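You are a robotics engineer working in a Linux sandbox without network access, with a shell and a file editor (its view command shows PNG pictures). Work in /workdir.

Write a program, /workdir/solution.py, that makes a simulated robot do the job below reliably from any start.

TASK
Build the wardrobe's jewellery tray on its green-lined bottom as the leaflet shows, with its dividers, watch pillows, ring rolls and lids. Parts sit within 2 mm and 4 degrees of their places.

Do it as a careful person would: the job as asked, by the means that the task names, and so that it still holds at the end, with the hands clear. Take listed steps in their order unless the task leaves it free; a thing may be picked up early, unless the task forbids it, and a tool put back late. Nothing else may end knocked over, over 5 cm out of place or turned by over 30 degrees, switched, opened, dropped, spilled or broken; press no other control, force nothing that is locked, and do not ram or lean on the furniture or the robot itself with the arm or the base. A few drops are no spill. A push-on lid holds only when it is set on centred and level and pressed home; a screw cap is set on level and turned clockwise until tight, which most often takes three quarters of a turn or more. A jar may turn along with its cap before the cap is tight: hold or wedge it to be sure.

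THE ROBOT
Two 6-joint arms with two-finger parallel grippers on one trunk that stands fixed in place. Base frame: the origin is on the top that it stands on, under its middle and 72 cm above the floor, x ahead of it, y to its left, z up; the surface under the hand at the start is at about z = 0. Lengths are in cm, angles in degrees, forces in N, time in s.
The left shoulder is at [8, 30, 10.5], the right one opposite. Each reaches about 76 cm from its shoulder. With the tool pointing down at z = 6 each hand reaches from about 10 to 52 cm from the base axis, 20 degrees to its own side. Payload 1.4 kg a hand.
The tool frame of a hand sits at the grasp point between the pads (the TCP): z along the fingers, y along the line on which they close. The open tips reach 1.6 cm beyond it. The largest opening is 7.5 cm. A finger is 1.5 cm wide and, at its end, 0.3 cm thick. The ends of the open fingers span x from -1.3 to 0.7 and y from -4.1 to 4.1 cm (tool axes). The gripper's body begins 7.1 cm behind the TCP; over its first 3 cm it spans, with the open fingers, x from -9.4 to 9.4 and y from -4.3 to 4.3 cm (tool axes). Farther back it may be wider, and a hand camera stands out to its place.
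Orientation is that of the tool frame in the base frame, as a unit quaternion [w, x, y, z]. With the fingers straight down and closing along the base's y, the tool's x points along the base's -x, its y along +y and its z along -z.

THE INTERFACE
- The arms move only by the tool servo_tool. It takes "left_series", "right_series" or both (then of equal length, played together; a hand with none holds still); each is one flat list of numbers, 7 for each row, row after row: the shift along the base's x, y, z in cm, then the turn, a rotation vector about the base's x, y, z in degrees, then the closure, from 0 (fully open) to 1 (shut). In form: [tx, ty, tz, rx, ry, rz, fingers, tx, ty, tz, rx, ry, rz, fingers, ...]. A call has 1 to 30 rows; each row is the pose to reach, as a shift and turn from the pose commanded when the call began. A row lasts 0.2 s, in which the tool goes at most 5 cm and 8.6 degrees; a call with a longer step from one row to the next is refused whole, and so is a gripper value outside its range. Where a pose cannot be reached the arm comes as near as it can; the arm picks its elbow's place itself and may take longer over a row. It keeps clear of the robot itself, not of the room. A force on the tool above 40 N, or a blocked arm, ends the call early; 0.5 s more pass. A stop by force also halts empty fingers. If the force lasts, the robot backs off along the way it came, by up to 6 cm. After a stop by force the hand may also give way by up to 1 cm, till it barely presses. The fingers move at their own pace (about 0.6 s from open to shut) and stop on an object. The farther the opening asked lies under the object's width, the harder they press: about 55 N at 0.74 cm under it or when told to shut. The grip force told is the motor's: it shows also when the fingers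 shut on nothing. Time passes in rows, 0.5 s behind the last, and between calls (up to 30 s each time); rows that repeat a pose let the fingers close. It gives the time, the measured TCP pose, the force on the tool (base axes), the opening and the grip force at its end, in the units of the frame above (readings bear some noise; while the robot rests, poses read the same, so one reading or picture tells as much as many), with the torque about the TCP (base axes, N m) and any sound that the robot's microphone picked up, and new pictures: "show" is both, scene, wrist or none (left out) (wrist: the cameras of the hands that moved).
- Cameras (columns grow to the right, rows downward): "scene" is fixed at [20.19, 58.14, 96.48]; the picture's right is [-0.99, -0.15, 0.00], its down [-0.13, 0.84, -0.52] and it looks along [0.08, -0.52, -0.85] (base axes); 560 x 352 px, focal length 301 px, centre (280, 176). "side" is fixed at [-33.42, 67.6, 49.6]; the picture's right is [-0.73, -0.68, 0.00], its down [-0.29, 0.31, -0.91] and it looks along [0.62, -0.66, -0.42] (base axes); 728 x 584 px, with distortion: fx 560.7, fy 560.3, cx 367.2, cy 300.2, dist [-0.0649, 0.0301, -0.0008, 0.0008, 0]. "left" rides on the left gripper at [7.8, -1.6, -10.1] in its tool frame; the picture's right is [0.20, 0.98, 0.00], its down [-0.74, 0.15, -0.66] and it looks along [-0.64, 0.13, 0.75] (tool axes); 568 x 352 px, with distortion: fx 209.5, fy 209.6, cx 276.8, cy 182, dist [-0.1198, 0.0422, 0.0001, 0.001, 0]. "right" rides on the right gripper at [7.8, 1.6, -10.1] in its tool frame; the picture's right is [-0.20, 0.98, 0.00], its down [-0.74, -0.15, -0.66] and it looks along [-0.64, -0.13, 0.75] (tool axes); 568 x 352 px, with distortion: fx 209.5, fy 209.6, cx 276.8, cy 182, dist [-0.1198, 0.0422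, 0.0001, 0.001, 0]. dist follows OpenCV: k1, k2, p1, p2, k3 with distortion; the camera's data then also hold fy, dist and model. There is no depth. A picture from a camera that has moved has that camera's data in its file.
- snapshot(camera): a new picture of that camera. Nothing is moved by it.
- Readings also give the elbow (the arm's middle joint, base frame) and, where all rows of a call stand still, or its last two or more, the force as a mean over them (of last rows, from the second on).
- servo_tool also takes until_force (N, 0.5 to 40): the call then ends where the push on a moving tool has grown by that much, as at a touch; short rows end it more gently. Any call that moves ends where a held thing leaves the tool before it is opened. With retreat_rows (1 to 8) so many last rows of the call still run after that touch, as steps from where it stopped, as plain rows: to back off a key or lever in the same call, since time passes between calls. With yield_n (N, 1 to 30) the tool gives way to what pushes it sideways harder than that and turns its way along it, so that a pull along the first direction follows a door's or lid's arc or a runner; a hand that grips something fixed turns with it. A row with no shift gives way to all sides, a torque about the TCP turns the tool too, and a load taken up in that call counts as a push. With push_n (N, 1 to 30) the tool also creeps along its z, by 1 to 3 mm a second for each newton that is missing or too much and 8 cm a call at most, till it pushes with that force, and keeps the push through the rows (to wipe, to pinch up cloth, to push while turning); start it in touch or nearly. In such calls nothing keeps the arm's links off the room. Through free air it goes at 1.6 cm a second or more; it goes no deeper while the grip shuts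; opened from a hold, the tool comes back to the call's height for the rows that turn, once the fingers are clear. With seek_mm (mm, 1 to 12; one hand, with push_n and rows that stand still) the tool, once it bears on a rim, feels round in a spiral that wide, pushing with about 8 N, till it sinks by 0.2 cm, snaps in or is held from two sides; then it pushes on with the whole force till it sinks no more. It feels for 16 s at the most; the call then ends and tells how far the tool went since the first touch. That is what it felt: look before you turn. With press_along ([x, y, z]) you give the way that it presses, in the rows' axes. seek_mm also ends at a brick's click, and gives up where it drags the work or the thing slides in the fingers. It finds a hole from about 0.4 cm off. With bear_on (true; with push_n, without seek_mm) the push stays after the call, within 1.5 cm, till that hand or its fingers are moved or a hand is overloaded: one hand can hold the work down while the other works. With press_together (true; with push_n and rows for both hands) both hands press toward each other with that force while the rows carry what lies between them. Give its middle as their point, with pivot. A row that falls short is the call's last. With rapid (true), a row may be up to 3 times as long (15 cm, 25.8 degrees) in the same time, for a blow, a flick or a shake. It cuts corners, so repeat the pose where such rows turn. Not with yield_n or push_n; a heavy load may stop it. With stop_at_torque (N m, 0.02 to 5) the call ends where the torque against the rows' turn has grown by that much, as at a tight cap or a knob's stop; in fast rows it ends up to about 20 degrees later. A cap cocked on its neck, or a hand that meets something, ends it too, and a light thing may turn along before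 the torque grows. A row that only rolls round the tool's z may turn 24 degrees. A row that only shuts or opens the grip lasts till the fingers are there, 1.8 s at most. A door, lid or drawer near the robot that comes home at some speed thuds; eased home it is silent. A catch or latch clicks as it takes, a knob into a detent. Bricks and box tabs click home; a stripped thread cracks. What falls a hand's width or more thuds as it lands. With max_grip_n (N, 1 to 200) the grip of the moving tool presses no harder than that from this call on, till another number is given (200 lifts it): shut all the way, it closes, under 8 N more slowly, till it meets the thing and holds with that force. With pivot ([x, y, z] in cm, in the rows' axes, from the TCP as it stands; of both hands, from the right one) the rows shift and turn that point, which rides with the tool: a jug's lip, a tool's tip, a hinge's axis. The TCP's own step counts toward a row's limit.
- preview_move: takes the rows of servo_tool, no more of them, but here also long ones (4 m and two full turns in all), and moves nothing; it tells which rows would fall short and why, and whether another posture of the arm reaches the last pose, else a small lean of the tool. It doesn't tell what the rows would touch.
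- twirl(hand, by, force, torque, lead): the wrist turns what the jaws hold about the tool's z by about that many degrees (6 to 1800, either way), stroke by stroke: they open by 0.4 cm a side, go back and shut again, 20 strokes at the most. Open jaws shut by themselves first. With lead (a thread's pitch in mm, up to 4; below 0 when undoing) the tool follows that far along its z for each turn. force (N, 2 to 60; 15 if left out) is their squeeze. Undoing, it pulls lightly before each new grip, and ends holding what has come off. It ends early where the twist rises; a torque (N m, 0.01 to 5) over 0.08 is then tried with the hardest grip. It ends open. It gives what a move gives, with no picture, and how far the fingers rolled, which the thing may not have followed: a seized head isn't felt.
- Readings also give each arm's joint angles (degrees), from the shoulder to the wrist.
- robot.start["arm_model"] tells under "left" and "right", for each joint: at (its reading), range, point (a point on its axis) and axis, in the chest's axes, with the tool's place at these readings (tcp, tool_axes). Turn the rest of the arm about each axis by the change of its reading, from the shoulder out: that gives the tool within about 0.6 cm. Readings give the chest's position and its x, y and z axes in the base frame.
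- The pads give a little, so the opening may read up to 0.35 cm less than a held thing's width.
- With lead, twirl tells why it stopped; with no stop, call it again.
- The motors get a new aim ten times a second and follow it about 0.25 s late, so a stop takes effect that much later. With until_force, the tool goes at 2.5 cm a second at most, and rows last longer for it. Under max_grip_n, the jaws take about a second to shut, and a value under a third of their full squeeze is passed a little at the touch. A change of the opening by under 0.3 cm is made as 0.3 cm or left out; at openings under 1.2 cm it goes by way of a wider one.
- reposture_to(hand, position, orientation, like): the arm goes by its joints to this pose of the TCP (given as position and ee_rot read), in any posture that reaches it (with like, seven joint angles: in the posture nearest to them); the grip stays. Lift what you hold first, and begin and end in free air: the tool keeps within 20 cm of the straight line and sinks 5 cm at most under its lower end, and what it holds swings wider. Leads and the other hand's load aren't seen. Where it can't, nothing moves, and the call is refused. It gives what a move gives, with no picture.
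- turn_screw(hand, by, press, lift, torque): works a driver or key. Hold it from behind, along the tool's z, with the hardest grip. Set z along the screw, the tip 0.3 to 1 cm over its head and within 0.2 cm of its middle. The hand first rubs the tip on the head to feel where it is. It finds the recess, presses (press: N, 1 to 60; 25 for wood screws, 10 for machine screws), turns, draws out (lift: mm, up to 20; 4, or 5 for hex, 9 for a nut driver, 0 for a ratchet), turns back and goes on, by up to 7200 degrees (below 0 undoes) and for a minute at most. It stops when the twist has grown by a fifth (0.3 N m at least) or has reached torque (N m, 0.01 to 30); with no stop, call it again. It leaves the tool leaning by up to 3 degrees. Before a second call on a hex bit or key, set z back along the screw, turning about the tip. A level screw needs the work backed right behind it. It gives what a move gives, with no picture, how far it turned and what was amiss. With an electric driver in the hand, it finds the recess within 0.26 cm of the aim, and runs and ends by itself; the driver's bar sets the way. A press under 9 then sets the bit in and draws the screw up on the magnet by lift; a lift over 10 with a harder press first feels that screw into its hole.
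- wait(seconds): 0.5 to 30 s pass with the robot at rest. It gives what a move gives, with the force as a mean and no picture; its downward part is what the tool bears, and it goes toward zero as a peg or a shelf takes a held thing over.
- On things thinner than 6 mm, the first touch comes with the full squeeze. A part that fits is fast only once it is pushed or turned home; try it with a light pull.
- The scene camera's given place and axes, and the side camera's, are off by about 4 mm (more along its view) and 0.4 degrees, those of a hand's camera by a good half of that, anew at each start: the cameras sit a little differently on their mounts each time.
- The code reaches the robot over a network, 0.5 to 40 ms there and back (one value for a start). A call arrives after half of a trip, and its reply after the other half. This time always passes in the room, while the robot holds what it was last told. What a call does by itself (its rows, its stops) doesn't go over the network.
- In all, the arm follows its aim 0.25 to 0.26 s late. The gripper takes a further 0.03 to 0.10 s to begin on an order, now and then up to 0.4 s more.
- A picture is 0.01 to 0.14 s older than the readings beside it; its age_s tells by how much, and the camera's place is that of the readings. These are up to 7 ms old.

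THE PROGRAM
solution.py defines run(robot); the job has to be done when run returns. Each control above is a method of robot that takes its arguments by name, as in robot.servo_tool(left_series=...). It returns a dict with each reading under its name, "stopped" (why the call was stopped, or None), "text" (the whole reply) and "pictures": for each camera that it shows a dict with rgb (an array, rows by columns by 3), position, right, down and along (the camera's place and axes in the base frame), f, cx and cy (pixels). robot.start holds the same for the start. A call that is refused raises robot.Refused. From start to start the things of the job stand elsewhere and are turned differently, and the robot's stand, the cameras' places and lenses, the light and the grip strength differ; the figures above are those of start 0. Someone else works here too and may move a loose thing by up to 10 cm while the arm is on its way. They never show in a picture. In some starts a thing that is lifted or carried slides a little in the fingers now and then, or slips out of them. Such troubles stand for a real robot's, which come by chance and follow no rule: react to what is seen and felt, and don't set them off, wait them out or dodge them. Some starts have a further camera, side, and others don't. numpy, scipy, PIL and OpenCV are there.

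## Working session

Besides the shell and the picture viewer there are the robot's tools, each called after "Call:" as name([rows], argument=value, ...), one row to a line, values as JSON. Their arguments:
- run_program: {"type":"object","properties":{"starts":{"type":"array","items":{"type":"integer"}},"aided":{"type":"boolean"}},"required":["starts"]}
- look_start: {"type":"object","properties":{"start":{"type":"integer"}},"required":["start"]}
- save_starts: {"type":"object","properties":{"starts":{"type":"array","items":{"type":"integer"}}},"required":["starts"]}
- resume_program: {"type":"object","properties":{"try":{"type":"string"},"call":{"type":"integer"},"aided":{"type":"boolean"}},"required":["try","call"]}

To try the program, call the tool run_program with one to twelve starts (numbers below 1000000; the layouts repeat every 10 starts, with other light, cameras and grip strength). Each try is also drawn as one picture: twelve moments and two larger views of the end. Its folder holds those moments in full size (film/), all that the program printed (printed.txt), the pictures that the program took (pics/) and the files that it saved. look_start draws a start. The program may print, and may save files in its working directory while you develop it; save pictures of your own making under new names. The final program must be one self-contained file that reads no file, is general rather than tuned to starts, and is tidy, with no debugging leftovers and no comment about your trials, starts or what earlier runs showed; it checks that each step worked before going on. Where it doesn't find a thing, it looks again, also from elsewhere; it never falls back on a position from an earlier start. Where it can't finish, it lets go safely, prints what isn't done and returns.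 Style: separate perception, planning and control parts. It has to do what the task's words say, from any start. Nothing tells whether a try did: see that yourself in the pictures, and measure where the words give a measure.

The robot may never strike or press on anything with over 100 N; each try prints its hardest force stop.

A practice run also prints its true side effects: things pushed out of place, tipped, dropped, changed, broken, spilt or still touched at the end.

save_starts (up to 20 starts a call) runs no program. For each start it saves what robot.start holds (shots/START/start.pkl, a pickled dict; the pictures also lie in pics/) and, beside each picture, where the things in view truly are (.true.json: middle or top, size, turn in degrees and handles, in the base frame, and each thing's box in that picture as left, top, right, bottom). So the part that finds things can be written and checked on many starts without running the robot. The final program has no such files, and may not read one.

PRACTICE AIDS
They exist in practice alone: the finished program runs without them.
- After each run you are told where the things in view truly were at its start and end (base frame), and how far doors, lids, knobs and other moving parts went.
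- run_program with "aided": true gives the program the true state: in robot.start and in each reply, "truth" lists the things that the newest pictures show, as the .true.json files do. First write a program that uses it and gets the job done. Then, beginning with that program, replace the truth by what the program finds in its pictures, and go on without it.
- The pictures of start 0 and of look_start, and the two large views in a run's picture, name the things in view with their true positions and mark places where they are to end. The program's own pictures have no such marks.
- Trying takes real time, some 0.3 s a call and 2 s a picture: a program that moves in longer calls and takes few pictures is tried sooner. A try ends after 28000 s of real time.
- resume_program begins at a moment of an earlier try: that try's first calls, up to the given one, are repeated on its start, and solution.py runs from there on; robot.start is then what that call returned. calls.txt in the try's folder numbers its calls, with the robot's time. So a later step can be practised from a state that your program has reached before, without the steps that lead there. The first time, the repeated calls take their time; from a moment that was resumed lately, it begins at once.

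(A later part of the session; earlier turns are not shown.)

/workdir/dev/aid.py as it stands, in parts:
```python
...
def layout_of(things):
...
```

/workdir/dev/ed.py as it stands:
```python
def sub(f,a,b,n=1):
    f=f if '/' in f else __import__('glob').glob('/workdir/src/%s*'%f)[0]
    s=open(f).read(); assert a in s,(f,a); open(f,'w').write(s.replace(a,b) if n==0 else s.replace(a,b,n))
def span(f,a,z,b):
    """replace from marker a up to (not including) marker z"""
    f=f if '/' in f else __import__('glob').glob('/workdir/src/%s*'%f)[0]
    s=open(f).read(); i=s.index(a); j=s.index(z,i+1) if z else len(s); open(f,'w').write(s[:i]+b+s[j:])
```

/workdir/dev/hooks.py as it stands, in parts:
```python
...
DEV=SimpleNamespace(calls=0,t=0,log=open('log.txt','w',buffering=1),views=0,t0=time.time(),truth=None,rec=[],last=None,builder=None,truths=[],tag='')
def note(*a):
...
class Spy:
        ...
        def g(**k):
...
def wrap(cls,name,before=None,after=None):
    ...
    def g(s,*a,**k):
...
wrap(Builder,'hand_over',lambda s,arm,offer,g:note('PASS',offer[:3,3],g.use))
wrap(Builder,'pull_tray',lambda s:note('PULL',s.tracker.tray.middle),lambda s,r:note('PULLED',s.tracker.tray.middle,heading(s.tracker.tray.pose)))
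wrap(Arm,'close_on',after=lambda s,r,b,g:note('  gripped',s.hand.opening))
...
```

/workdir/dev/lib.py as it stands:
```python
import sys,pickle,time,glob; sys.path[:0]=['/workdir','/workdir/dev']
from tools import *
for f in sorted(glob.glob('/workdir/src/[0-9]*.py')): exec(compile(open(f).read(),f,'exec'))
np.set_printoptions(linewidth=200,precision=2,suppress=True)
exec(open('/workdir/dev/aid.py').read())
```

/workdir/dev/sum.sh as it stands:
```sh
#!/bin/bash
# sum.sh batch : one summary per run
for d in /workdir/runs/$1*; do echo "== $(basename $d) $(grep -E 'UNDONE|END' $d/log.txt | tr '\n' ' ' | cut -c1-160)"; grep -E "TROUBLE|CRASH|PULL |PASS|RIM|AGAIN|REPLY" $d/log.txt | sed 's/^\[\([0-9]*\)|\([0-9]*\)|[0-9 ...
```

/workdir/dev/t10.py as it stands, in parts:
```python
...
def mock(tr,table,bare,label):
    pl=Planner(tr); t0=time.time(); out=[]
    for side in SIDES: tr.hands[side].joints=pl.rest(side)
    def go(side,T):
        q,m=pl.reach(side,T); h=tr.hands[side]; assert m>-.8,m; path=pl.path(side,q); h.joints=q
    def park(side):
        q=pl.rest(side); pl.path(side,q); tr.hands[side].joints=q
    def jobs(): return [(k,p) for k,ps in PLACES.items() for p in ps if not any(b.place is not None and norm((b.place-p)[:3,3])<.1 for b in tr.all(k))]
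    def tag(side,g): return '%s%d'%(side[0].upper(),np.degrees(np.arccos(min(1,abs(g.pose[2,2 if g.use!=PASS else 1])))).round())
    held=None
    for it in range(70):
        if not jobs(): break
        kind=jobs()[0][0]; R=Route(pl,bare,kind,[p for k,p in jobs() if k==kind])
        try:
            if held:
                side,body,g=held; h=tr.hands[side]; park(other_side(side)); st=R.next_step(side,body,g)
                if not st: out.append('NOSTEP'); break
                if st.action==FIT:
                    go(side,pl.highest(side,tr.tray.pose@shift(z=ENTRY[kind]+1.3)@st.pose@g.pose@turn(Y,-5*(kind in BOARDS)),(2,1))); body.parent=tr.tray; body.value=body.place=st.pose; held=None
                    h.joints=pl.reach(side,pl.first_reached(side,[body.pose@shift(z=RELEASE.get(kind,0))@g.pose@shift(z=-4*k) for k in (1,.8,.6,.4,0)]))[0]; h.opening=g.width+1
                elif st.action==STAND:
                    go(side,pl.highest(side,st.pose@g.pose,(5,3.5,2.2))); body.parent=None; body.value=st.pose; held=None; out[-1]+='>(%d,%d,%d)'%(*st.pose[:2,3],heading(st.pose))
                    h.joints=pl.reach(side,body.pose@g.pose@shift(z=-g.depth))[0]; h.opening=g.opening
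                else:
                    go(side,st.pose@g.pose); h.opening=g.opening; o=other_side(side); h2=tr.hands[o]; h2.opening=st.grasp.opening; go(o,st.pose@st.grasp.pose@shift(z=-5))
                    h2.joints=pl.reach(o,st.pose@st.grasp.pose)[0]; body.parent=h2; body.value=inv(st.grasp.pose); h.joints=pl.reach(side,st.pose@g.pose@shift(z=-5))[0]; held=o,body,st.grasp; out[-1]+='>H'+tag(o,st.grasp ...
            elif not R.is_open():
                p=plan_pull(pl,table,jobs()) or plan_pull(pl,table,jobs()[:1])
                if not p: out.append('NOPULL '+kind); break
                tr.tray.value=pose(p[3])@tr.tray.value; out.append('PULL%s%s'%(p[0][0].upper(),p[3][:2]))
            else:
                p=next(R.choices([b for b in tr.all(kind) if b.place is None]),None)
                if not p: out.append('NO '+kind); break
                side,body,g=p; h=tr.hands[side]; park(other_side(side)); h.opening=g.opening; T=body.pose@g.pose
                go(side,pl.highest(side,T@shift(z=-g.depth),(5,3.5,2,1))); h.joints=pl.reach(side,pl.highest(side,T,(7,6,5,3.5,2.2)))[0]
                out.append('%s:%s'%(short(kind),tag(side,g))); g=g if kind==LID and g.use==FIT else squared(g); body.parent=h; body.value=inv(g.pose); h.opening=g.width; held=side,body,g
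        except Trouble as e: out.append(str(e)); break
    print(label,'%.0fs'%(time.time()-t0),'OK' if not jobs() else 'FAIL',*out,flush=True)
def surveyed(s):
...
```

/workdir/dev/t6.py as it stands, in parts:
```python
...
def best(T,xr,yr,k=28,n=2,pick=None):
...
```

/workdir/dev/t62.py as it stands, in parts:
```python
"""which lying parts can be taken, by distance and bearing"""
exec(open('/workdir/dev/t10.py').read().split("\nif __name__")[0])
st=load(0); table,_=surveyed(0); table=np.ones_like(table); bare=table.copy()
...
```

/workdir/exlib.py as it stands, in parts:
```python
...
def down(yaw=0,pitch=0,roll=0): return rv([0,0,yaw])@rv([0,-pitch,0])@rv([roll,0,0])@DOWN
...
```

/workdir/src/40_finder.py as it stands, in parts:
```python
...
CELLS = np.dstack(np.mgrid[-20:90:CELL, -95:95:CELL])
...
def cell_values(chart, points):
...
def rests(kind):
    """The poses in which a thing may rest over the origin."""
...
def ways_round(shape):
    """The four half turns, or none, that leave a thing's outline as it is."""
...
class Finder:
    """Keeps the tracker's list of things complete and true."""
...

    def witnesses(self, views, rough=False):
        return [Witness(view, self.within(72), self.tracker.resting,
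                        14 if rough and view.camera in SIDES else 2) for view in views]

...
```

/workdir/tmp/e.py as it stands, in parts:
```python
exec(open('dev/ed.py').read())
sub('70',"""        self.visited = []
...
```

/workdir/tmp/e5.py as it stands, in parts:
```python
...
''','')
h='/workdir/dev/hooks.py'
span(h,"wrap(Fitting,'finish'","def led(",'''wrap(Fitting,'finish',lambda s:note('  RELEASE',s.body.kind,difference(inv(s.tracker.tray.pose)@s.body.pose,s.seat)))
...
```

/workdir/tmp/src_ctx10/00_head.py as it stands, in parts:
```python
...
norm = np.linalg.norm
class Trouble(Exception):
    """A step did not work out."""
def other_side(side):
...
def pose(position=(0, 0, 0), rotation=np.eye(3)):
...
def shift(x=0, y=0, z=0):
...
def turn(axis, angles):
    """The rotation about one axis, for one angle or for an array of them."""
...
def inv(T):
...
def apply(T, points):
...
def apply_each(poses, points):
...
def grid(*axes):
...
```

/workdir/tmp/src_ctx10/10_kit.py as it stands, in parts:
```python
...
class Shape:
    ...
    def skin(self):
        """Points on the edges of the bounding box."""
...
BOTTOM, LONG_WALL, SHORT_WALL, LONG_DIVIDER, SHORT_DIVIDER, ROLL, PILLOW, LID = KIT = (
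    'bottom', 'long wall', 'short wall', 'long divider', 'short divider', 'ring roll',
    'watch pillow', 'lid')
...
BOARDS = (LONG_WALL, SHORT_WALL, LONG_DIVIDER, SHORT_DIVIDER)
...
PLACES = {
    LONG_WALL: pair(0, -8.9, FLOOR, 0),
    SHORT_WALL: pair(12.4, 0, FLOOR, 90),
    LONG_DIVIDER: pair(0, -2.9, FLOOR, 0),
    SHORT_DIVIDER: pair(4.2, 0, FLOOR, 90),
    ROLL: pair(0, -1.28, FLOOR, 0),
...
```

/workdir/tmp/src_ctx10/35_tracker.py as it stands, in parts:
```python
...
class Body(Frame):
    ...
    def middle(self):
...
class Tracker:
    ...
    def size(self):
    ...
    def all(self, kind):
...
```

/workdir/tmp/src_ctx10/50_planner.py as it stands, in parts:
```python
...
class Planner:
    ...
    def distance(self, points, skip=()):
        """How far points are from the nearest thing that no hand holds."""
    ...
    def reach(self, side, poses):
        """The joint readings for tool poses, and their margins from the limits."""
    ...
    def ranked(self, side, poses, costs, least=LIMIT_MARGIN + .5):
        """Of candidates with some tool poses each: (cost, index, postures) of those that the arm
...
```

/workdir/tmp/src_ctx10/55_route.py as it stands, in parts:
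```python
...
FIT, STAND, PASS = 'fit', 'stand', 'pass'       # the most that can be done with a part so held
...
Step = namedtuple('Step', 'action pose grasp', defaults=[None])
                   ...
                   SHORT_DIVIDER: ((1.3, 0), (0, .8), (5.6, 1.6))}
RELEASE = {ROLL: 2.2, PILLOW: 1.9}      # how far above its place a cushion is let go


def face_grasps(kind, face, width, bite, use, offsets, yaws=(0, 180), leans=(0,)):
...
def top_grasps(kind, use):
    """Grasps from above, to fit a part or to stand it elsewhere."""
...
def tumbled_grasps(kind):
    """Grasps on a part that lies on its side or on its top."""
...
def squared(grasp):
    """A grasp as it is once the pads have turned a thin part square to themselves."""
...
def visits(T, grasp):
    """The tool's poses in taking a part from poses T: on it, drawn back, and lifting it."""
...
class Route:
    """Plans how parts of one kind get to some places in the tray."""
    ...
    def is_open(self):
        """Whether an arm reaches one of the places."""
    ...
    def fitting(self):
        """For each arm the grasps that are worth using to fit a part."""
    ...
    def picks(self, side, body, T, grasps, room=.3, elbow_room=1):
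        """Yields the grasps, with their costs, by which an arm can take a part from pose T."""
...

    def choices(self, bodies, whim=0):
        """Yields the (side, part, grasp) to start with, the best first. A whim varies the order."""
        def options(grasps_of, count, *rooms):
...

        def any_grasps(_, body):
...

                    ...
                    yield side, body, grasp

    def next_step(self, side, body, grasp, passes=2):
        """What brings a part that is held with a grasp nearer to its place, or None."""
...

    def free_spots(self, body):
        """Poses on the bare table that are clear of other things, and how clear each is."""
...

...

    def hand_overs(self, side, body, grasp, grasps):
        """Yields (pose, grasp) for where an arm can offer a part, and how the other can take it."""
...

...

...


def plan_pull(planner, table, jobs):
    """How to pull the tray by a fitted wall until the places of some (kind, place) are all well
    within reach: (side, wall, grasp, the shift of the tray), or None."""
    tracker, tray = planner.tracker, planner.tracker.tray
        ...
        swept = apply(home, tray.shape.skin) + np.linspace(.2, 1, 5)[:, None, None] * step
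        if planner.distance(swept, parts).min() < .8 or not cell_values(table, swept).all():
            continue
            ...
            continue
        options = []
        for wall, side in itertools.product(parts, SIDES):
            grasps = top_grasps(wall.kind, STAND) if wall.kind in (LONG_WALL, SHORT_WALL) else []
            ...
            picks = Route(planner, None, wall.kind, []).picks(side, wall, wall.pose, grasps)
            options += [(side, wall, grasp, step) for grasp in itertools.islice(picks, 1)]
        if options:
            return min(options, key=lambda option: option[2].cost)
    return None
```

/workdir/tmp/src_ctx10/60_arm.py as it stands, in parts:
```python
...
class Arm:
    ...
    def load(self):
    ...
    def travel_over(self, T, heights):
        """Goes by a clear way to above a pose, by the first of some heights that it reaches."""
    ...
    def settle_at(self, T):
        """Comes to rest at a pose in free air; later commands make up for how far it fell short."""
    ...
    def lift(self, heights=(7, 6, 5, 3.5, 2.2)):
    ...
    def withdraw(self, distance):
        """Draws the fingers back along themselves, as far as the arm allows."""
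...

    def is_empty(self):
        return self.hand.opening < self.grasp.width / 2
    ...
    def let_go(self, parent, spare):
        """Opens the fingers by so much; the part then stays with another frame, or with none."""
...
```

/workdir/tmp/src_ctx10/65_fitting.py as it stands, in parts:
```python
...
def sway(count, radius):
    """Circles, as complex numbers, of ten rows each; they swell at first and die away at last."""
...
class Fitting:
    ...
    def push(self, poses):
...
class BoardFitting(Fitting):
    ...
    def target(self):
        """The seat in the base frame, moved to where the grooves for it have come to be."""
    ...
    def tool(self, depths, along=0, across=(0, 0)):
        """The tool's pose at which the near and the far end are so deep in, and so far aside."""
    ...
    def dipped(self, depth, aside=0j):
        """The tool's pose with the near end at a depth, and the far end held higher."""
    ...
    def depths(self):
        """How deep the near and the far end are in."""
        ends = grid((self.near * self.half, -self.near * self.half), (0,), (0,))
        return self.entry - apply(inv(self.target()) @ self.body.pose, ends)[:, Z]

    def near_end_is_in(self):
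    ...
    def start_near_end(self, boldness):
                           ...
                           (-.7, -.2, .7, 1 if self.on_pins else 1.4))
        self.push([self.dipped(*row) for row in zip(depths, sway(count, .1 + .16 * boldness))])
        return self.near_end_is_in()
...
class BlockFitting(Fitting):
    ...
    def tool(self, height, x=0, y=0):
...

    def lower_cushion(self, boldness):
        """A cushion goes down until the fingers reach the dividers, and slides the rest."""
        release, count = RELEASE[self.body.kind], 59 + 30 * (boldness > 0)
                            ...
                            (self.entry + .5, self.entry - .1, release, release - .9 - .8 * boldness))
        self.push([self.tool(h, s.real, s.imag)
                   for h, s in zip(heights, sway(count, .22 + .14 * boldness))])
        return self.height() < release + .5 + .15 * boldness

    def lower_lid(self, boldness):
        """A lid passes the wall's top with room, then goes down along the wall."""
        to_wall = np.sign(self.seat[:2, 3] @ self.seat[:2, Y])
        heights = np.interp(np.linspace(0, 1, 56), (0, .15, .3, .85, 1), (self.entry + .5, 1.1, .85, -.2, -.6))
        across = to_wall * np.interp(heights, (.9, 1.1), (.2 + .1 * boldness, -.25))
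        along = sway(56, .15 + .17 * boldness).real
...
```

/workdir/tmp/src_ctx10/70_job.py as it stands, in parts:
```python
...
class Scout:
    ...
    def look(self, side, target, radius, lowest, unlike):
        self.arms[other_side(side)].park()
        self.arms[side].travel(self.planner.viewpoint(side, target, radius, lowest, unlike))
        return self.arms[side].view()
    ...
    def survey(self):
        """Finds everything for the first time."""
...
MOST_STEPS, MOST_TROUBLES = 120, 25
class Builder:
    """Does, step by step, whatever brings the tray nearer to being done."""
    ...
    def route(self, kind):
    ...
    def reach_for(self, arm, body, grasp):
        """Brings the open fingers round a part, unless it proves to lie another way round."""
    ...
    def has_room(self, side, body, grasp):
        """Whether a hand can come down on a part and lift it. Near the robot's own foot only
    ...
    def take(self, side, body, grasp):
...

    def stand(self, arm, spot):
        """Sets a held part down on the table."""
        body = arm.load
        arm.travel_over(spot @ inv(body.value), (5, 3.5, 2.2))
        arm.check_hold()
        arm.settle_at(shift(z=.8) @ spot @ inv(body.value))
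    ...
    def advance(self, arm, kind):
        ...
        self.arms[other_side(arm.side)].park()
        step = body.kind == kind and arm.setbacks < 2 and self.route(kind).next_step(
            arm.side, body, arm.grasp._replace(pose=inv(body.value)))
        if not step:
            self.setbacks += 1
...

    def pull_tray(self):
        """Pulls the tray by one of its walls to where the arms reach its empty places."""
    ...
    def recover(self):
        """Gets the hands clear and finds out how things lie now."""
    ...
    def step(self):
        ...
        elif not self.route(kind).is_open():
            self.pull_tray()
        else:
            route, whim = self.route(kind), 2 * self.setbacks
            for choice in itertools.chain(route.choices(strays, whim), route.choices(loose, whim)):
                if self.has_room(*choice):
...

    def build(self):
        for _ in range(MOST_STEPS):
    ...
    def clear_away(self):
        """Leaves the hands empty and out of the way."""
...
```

```bash
cd /workdir && python - <<'E'
exec(open('dev/ed.py').read())
span('55',"    def choices(self, bodies, whim=0):","    def next_step(",'''    def any_grasps(self, _, body):
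        grasps = top_grasps(self.kind, STAND) + tumbled_grasps(self.kind)
        in_slot = self.kind in BOARDS and body.pose[Z, 3] > .5
        return [g for g in grasps if not in_slot or abs(g.pose[Z, Y]) < .1 or g.use == PASS]

    def options(self, bodies, grasps_of, whim, count, *rooms):
        """Some (side, part, grasp) to take a part by, the best first. A whim varies the order."""
        found = [(grasp.cost + whim * self.planner.rng.random(), side, body, grasp)
                 for body in bodies for side in SIDES for grasp in itertools.islice(
                     self.picks(side, body, body.pose, grasps_of(side, body), *rooms), count)]
        return [option[1:] for option in sorted(found, key=lambda option: option[0])]

    def choices(self, bodies, whim):
        """Yields the (side, part, grasp) from which there is a way to a place."""
        for demands in ((5, .3, 1), (8, -.1, 1), (20, -.1, -3)):
            yield from self.options(bodies, lambda side, _: self.fitting[side], whim, *demands)
            for side, body, grasp in self.options(bodies, self.any_grasps, whim, *demands):
                if self.next_step(side, body, squared(grasp)):
                    yield side, body, grasp

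    def makeshifts(self, bodies, whim):
        """Yields the (side, part, grasp) by which a part can at least be laid elsewhere."""
        for rooms in ((.3, 1), (-.1, -3)):
            yield from self.options(bodies, self.any_grasps, whim, 5, *rooms)

''')
span('55',"    def free_spots(self, body):","    def hand_overs(",'''    def free_spots(self, body, rest=np.eye(4)):
        """A resting pose slid and turned to where the table is bare and nothing else is near, and
        how unwelcome each spot is."""
        x, y, yaw = np.random.default_rng(0).uniform((4, -60, -180), (58, 60, 180), (6000, 3)).T
        spots = turn(Z, yaw) @ rest
        spots[:, :2, 3] += np.c_[x, y]
        outline = apply_each(spots, self.shape.skin[apply(rest, self.shape.skin)[:, Z] < .01])
        on_table = cell_values(self.bare_table, outline).all(1)
        room = self.planner.distance(outline[on_table] + (0, 0, .4), (body,)).min(1)
        spots, room = spots[on_table][room > 1.5], room[room > 1.5]
        return spots, 6 / np.minimum(room, 6) + np.maximum(0, 15 - spots[:, X, 3]) / 4

    def reached_spots(self, side, body, grasp, spots, costs):
        """Yields the spots where an arm can set a held part down, the best first."""
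        for _, i, q in self.planner.ranked(side, visits(spots, grasp), costs)[:40]:
            gaps = self.planner.gaps(side, q, grasp.opening, skip=(body,))
            if (gaps > (1.2, .8, -.6, 1.5)).all():
                yield spots[i]

    def spot(self, side, body, grasp):
        """Where an arm can stand a part so that it can be taken again to be fitted, or None."""
        spots, costs = self.free_spots(body)
        taking = np.full(len(spots), np.inf)
        for taker in SIDES:
            for other in self.fitting[taker][:24]:
                margin = self.planner.reach(taker, shift(z=3) @ spots @ other.pose)[1]
                cost = np.where(margin > 6, other.cost + 12 / margin.clip(1), np.inf)
                taking = np.minimum(taking, cost)
        usable = np.isfinite(taking)
        for spot in self.reached_spots(side, body, grasp, spots[usable], (costs + taking)[usable]):
            if any(next(self.picks(taker, body, spot, self.fitting[taker], .8), None)
                   for taker in SIDES):
                return spot
        return None

    def any_spot(self, side, body, grasp, former):
        """Where an arm can set a part down well within its reach, or None. A part that is not
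        held from above is laid as in its former pose."""
        ways = [rest @ way for rest in rests(self.kind) for way in ways_round(self.shape)]
        rest = max(ways, key=lambda T: T[Z, :3] @ former[Z, :3]) if grasp.use == PASS else ways[0]
        spots, costs = self.free_spots(body, rest)
        away = norm((spots[:, :3, 3] - self.tracker.hands[side].chain.base)[:, :2], axis=1)
        costs += np.abs(away - EASY_REACH) / 5 + self.planner.rng.random(len(spots))
        return next(self.reached_spots(side, body, grasp, spots, costs), None)

''')
sub('55',"RELEASE = {ROLL: 2.2, PILLOW: 1.9}      # how far above its place a cushion is let go\n","RELEASE = {ROLL: 2.2, PILLOW: 1.9}      # how far above its place a cushion is let go\nEASY_REACH = 28     # the distance from its base at which an arm has most ways to take a part\n")
sub('55','''def plan_pull(planner, table, jobs):
    """How to pull the tray by a fitted wall until the places of some (kind, place) are all well
    within reach: (side, wall, grasp, the shift of the tray), or None."""''','''# How to pull the tray by a step: an arm takes a fitted wall with a grasp, once some loose parts
# are out of the way.
Pull = namedtuple('Pull', 'side wall grasp step in_way')


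def plan_pull(planner, table, jobs, movable):
    """The shortest pull that brings the places of some (kind, place) well within reach and has
    only movable parts in its way, or None."""''')
sub('55',"        if planner.distance(swept, parts).min() < .8 or not cell_values(table, swept).all():","        if planner.distance(swept, parts + movable).min() < .8 \\\n                or not cell_values(table, swept).all():")
sub('55',"        options = []\n        for wall, side","        in_way = [b for b in movable if b.shape.distance(apply(inv(b.pose), swept)).min() < .8]\n        options = []\n        for wall, side")
sub('55',"options += [(side, wall, grasp, step) for grasp","options += [Pull(side, wall, grasp, step, in_way) for grasp")
sub('55',"return min(options, key=lambda option: option[2].cost)","return min(options, key=lambda pull: pull.grasp.cost)")

sub('40','''    def witnesses(self, views, rough=False):''','''    def reserve(self, shape, T):
        """No longer offers the table round a shape in a pose for setting things down."""
        cells = np.dstack([CELLS, np.full(CELLS.shape[:2], T[Z, 3])])
        self.bare_table = self.bare_table & (shape.distance(apply(inv(T), cells)) > 3)

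    def witnesses(self, views, rough=False):''')

sub('70','''    def stand(self, arm, spot):''','''    def take_first(self, kind, choices):
        for choice in choices:
            if self.has_room(*choice):
                return self.take(*choice)
        raise Trouble(f'no {kind} is within reach')

    def stand(self, arm, spot):''')
sub('70','''        body = arm.load
        spot = self.route(body.kind).spot(arm.side, body, arm.grasp._replace(pose=inv(body.value)), True)
''','''        spot = self.route(arm.load.kind).any_spot(arm.side, arm.load, arm.hold(), arm.taken_from)
''')
sub('70','''        step = body.kind == kind and arm.setbacks < 2 and self.route(kind).next_step(
            arm.side, body, arm.grasp._replace(pose=inv(body.value)))
''','''        step = body.kind == kind and arm.setbacks < 2 \\
            and self.route(kind).next_step(arm.side, body, arm.hold())
''')
sub('60','''    def is_empty(self):''','''    def hold(self):
        """The grasp as it has turned out."""
        return self.grasp._replace(pose=inv(self.load.value))

    def is_empty(self):''')
span('70','''    def pull_tray(self):''','''        self.arms[other_side(side)].park()
        self.reach_for(arm, wall, grasp)''','''    def bring_tray_nearer(self):
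        """Pulls the tray to where the arms reach its empty places, or first takes a part that
        lies in the way of that."""
        tray, loose = self.tracker.tray, [body for body in self.tracker.resting
                                          if body.kind in PLACES and not body.parent]
        pulls = (plan_pull(self.planner, self.finder.table, jobs, movable)
                 for movable in ([], loose) for jobs in (self.jobs(), self.jobs()[:1]))
        pull = next(filter(None, pulls), None)
        if not pull:
            raise Trouble('the tray is out of reach')
        if pull.in_way:
            self.finder.reserve(tray.shape, pose(pull.step) @ tray.pose)
            kind = pull.in_way[0].kind
            self.take_first(kind, self.route(kind).makeshifts(pull.in_way[:1], 2 * self.setbacks))
        else:
            self.pull_tray(pull.side, pull.wall, pull.grasp, pull.step)

    def pull_tray(self, side, wall, grasp, step):
        arm, tray = self.arms[side], self.tracker.tray
''')
sub('70',"            self.pull_tray()\n","            self.bring_tray_nearer()\n")
span('70',"            for choice in itertools.chain(route.choices(strays, whim)","    def build(self):",'''            self.take_first(kind, itertools.chain(
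                route.choices(strays, whim), route.choices(loose, whim), route.makeshifts(loose, whim)))

''')

sub('65','''        """How deep the near and the far end are in."""
        ends = grid((self.near * self.half, -self.near * self.half), (0,), (0,))
        return self.entry - apply(inv(self.target()) @ self.body.pose, ends)[:, Z]
''','''        """How deep the near and the far end are in; one that is beside its pin is not in."""
        ends = apply(inv(self.target()) @ self.body.pose,
                     grid((self.near * self.half, -self.near * self.half), (0,), (0,)))
        return np.where(self.on_pins & (np.abs(ends[:, Y]) > .5), 0, self.entry - ends[:, Z])
''')
sub('65',"        self.push([self.dipped(*row) for row in zip(depths, sway(count, .1 + .16 * boldness))])","        aside = sway(count, .1 + .16 * (boldness % 3))\n        self.push([self.dipped(*row) for row in zip(depths, aside)])")
sub('65','''        """A cushion goes down until the fingers reach the dividers, and slides the rest."""''','''        """A cushion goes down until the fingers reach the dividers, and slides the rest. A roll
        ends against its divider, away from the other roll."""''')
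sub('65','''        self.push([self.tool(h, s.real, s.imag)
                   for h, s in zip(heights, sway(count, .22 + .14 * boldness))])
''','''        aside = sway(count, .22 + .14 * boldness)
        if self.body.kind == ROLL:
            aside += 1j * self.outward() * np.interp(range(count), (count - 12, count - 4), (0, .15))
        self.push([self.tool(*row) for row in zip(heights, aside.real, aside.imag)])
''')
sub('65','''        to_wall = np.sign(self.seat[:2, 3] @ self.seat[:2, Y])
''','')
sub('65',"across = to_wall * np.interp","across = self.outward() * np.interp")
sub('65','''    def lower_cushion(self, boldness):''','''    def outward(self):
        """Which way along its y the seat lies from the tray's middle."""
        return np.sign(self.seat[:2, 3] @ self.seat[:2, Y])

    def lower_cushion(self, boldness):''')

h=open('dev/hooks.py').read()
h=h.replace("wrap(Builder,'pull_tray',lambda s:note('PULL',s.tracker.tray.middle),lambda s,r:note(","wrap(Builder,'put_aside',lambda s,arm:note('ASIDE',arm.load.kind))\nwrap(Builder,'pull_tray',lambda s,*a:note('PULL',s.tracker.tray.middle),lambda s,r,*a:note(")
open('dev/hooks.py','w').write(h)
sub('dev/sum.sh','TROUBLE|CRASH|','TROUBLE|CRASH|ASIDE|')

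span('dev/t10.py',"                if not st: out.append('NOSTEP'); break","                if st.action==FIT:","""                if not st:
                    sp=Route(pl,F.bare_table,body.kind,[]).any_spot(side,body,g,former); out.append('ASIDE')
                    if sp is None: out.append('NOSPOT'); break
                    st=Step(STAND,sp)
""")
sub('dev/t10.py',"st=R.next_step(side,body,g)","st=body.kind==kind and R.next_step(side,body,g)")
sub('dev/t10.py',"    held=None\n","    held=None; F=Finder(tr); F.table,F.bare_table=table,bare\n")
sub('dev/t10.py',"R=Route(pl,bare,kind,","R=Route(pl,F.bare_table,kind,")
span('dev/t10.py',"            elif not R.is_open():","                side,body,g=p; h=","""            else:
                if not R.is_open():
                    loose=[b for b in tr.resting if b.kind in PLACES and not b.parent]
                    p=next(filter(None,(plan_pull(pl,table,j,m) for m in ([],loose) for j in (jobs(),jobs()[:1]))),None)
                    if not p: out.append('NOPULL '+kind); break
                    if not p.in_way: tr.tray.value=pose(p[3])@tr.tray.value; out.append('PULL%s%s'%(p[0][0].upper(),p[3][:2])); continue
                    F.reserve(tr.tray.shape,pose(p.step)@tr.tray.pose); kind=p.in_way[0].kind; p=next(Route(pl,bare,kind,[]).makeshifts(p.in_way[:1],0),None)
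                else:
                    loose=[b for b in tr.all(kind) if b.place is None]; p=next(itertools.chain(R.choices(loose,0),R.makeshifts(loose,0)),None)
                if not p: out.append('NO '+kind); break
                former=p[1].pose
""")
E
export OMP_NUM_THREADS=1 OPENBLAS_NUM_THREADS=1; (python dev/t10.py 0 1 2 3 4 5 6 7 8 9 > tmp/r0.txt 2>&1 &) ; python dev/t61.py 34,40,142,206,217 > tmp/r1.txt 2>&1; sleep 30;  cut -c1-300 tmp/r0.txt tmp/r1.txt
```

```text
0 6s OK lwa:L0 lwa:L0 swa:R0 swa:R0>(16,-50,-76) swa:R10 ldi:L0 ldi:L0 sdi:R0 sdi:R0 rro:R0 rro:R0 wpi:L10 wpi:L20 lli:R0 lli:R0
1 8s OK lwa:R0 lwa:R10 swa:R0 swa:R10 ldi:L0 ldi:L20 sdi:R0 sdi:R0 rro:R0 rro:R0 wpi:L16>(22,38,3) wpi:L0 wpi:L20>(17,4,33) wpi:R10 lli:R0 lli:R0
2 7s OK lwa:L0 lwa:L0>(14,56,-70) lwa:L0 swa:R0 swa:L0 ldi:L0 ldi:L0 sdi:R10 sdi:L10 rro:L0 rro:R30 wpi:L0 wpi:L16>(16,59,-167) wpi:L0 lli:L0 lli:L30
3 6s OK lwa:R0 lwa:L30 swa:R0 swa:R0 ldi:R0 ldi:R0 sdi:R0 sdi:R0 rro:R0 rro:R10 wpi:R0 wpi:R40 lli:R0 lli:R0
4 7s OK lwa:L0 lwa:L0 swa:L0 PULLL[-7.  0.] swa:L30 ldi:L0 ldi:L0 sdi:L0 sdi:L10 rro:L30 rro:R0>(14,-11,13) rro:L0 wpi:L0 wpi:R20>(14,12,4) wpi:L10 lli:L0 lli:L30
5 8s OK lwa:L0 lwa:L0 swa:L10 swa:L10 ldi:L0 ldi:L0 sdi:L10 sdi:L20 rro:R10>(16,0,-92) rro:L0 rro:R30>(17,0,152) rro:L0 wpi:L0 wpi:L30 lli:L0 lli:R0>(17,0,-14) lli:L0
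6 11s OK lwa:L0 lwa:L0>HR0>(45,-16,103) lwa:L30 swa:L0 swa:L0 ldi:L0 ldi:L0 sdi:L0 sdi:L0 rro:R0>(14,7,-6) rro:L0 rro:R8>(13,10,165) rro:L0 wpi:L10 wpi:L10 lli:L0 lli:L0
7 9s OK lwa:L0 lwa:L0>(13,55,108) lwa:L0 swa:L0 PULLL[-2.5 -1.5] swa:R0>(12,-4,28) swa:L20 ldi:L0 ldi:L0 sdi:L0 sdi:L10 rro:L0 rro:R0>(15,-2,-79) rro:L0 wpi:L10 wpi:L30>(14,-4,-150) wpi:L10 lli:L0 lli:L40
8 10s OK lwa:L0 lwa:L8>(4,10,163) lwa:L0 swa:L0 swa:L0 ldi:L0 ldi:L0 sdi:L0 sdi:L0 rro:R0>(12,0,102) rro:L0 rro:R0>(12,0,102) rro:L0 wpi:L10 wpi:L41>(43,43,-82) wpi:L0 lli:L0 lli:R30
9 10s OK lwa:L0>(41,41,103) lwa:L0 lwa:L0>(41,41,103) lwa:L0 swa:L0 swa:R0>(32,-33,109) swa:R20 ldi:L0 ldi:L0 sdi:L10 sdi:L20 rro:R0>(11,1,-102) rro:L0 rro:R0>(12,5,120) rro:L0 wpi:L0 wpi:L10 lli:L0 lli:R20
34 10s OK lwa:L0 lwa:R0>(17,13,-178) lwa:L0 swa:L0 lli:L0 ASIDE>(28,17,-129) PULLL[-4.  0.] swa:L0 ldi:L0 ldi:L0 sdi:L0 sdi:L10 rro:L0 rro:L0 wpi:L0 wpi:L8>(38,12,-120) wpi:L10 lli:L0 lli:L0
40 14s OK lwa:L0 lwa:R20 swa:L10 lli:L0 ASIDE>(15,56,174) PULLL[-10.    1.5] swa:R0>(16,2,175) swa:L20 ldi:L0 ldi:L0 sdi:R0>(14,5,163) sdi:L0 sdi:R0>HL0 rro:L0 rro:L10 wpi:L0 wpi:L10 lli:L0 lli:L0
142 1s FAIL lwa:L0 NO long wall
206 13s OK lwa:L0 lwa:L0>(14,12,4) lwa:L0 swa:L0 lli:L0 ASIDE>(33,21,-3) PULLL[-5.5  3. ] swa:L20 ldi:L0 ldi:L0 sdi:L0 sdi:L0 rro:R0>(15,9,-12) rro:L0 rro:R0>(15,9,-12) rro:L0 wpi:L0 wpi:L10 lli:L0 lli:R0>(19,11,170) lli:L0
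217 16s OK lwa:L0>(29,5,-74) lwa:L0 lwa:L0>(28,4,126) lwa:L0 swa:L0 wpi:L21 ASIDE>(30,45,-87) PULLL[-11.5  -3. ] swa:L0 ldi:L0 ldi:L0 sdi:L0 sdi:R0>(28,4,126) sdi:L0 rro:L0 rro:L0 wpi:L0 wpi:L10 lli:L0 lli:L0
```

```bash
cd /workdir && cat > dev/run_craft.py <<'E'
VERBOSE=True; MOST_TROUBLES=6; MOST_STEPS=80
def bring(b,kind,index=0):
    """takes a part of a kind with the left arm, by way of the table if need be"""
    tr=b.tracker; body=sorted(tr.all(kind),key=lambda p:norm(p.middle-(30,30,0)))[index]
    for _ in range(3):
        R=b.route(kind); c=[c for c in R.options([body],R.any_grasps,0,5,.3,1) if abs(c[2].pose[0,3])<1]
        left=[x for x in c if x[0]=='left']
        b.take(*(left or c)[0])
        if left: return body
        arm=b.arms['right']; spots,costs=R.free_spots(body)
        b.stand(arm,next(R.reached_spots('right',body,arm.hold(),spots,costs+norm(spots[:,:2,3]-(20,0),axis=1))))
def block(b,kind,dy):
    tr=b.tracker; body=bring(b,kind); arm=b.arms['left']; R=Route(b.planner,b.finder.table,kind,[]); spots,costs=R.free_spots(body)
    goal=tr.tray.middle[:2]+(-18.5,dy)
    b.stand(arm,next(R.reached_spots('left',body,arm.hold(),spots,3*norm(spots[:,:2,3]-goal,axis=1)))); note('CRAFTED',kind,body.middle)
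def tumble(b,kind,d):
    tr=b.tracker; body=bring(b,kind); arm=b.arms['left']; R=b.route(kind); spots,costs=R.free_spots(body); h=body.shape.size[Z]
    rel=spots[:,:2,3]-(8,30); r=norm(rel,axis=1); radial=np.abs((spots[:,:2,0]*rel).sum(1))/r
    costs=np.abs(r-d)+20*(1-radial)+3*costs; best=[]
    for sgn in (1,-1):
        T=spots@shift(z=4.2)@turn(X,72*sgn)@shift(z=-h/2); g=arm.hold()
        for c,i,q in b.planner.ranked('left',visits(T,g)[:,[0,2]],costs)[:60]:
            if (b.planner.gaps('left',q,g.opening,skip=(body,))>(1.5,1.5,-1,1.5)).all(): best.append((c,i,T[i])); break
    T=min(best,key=lambda x:x[0])[2]
    arm.travel_over(T@inv(body.value),(5,3.5,2.2)); arm.settle_at(T@inv(body.value)); arm.let_go(None,2); arm.withdraw(4); arm.lift()
    b.focus=body; b.recover(); note('CRAFTED',kind,body.middle,body.pose[2,2])
def run(robot):
    DEV.robot=robot=Spy(robot)
    try:
        b=Builder(robot); b.scout.survey(); s=layout_of(DEV.truth+robot.start['truth']); rng=np.random.default_rng(int(abs(robot.start['left_position'][0]*1000)))
        try:
            if s==4: block(b,[LID,ROLL,PILLOW][rng.integers(3)],rng.uniform(-5,5))
            elif s==7: block(b,LID,0)
            else: tumble(b,ROLL,{0:45,2:30,6:42,9:34}.get(s,38)); tumble(b,PILLOW,{0:32,2:44,6:30,9:42}.get(s,38))
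        except Exception: note('CRAFT FAILED',traceback.format_exc()[-600:]); b.upset=True
        b.build(); b.clear_away()
        undone=[k for k,_ in b.jobs()]; print('undone',undone,'troubles',b.troubles); note('UNDONE',*undone)
    except Exception: note('CRASH',traceback.format_exc()[-1200:]); print('CRASH')
    note('END %.0fs'%(time.time()-DEV.t0))
E
sed -i 's/TROUBLE|CRASH|/TROUBLE|CRASH|CRAFT|/' dev/sum.sh; python build.py run_craft
```

```text
(no output)
```

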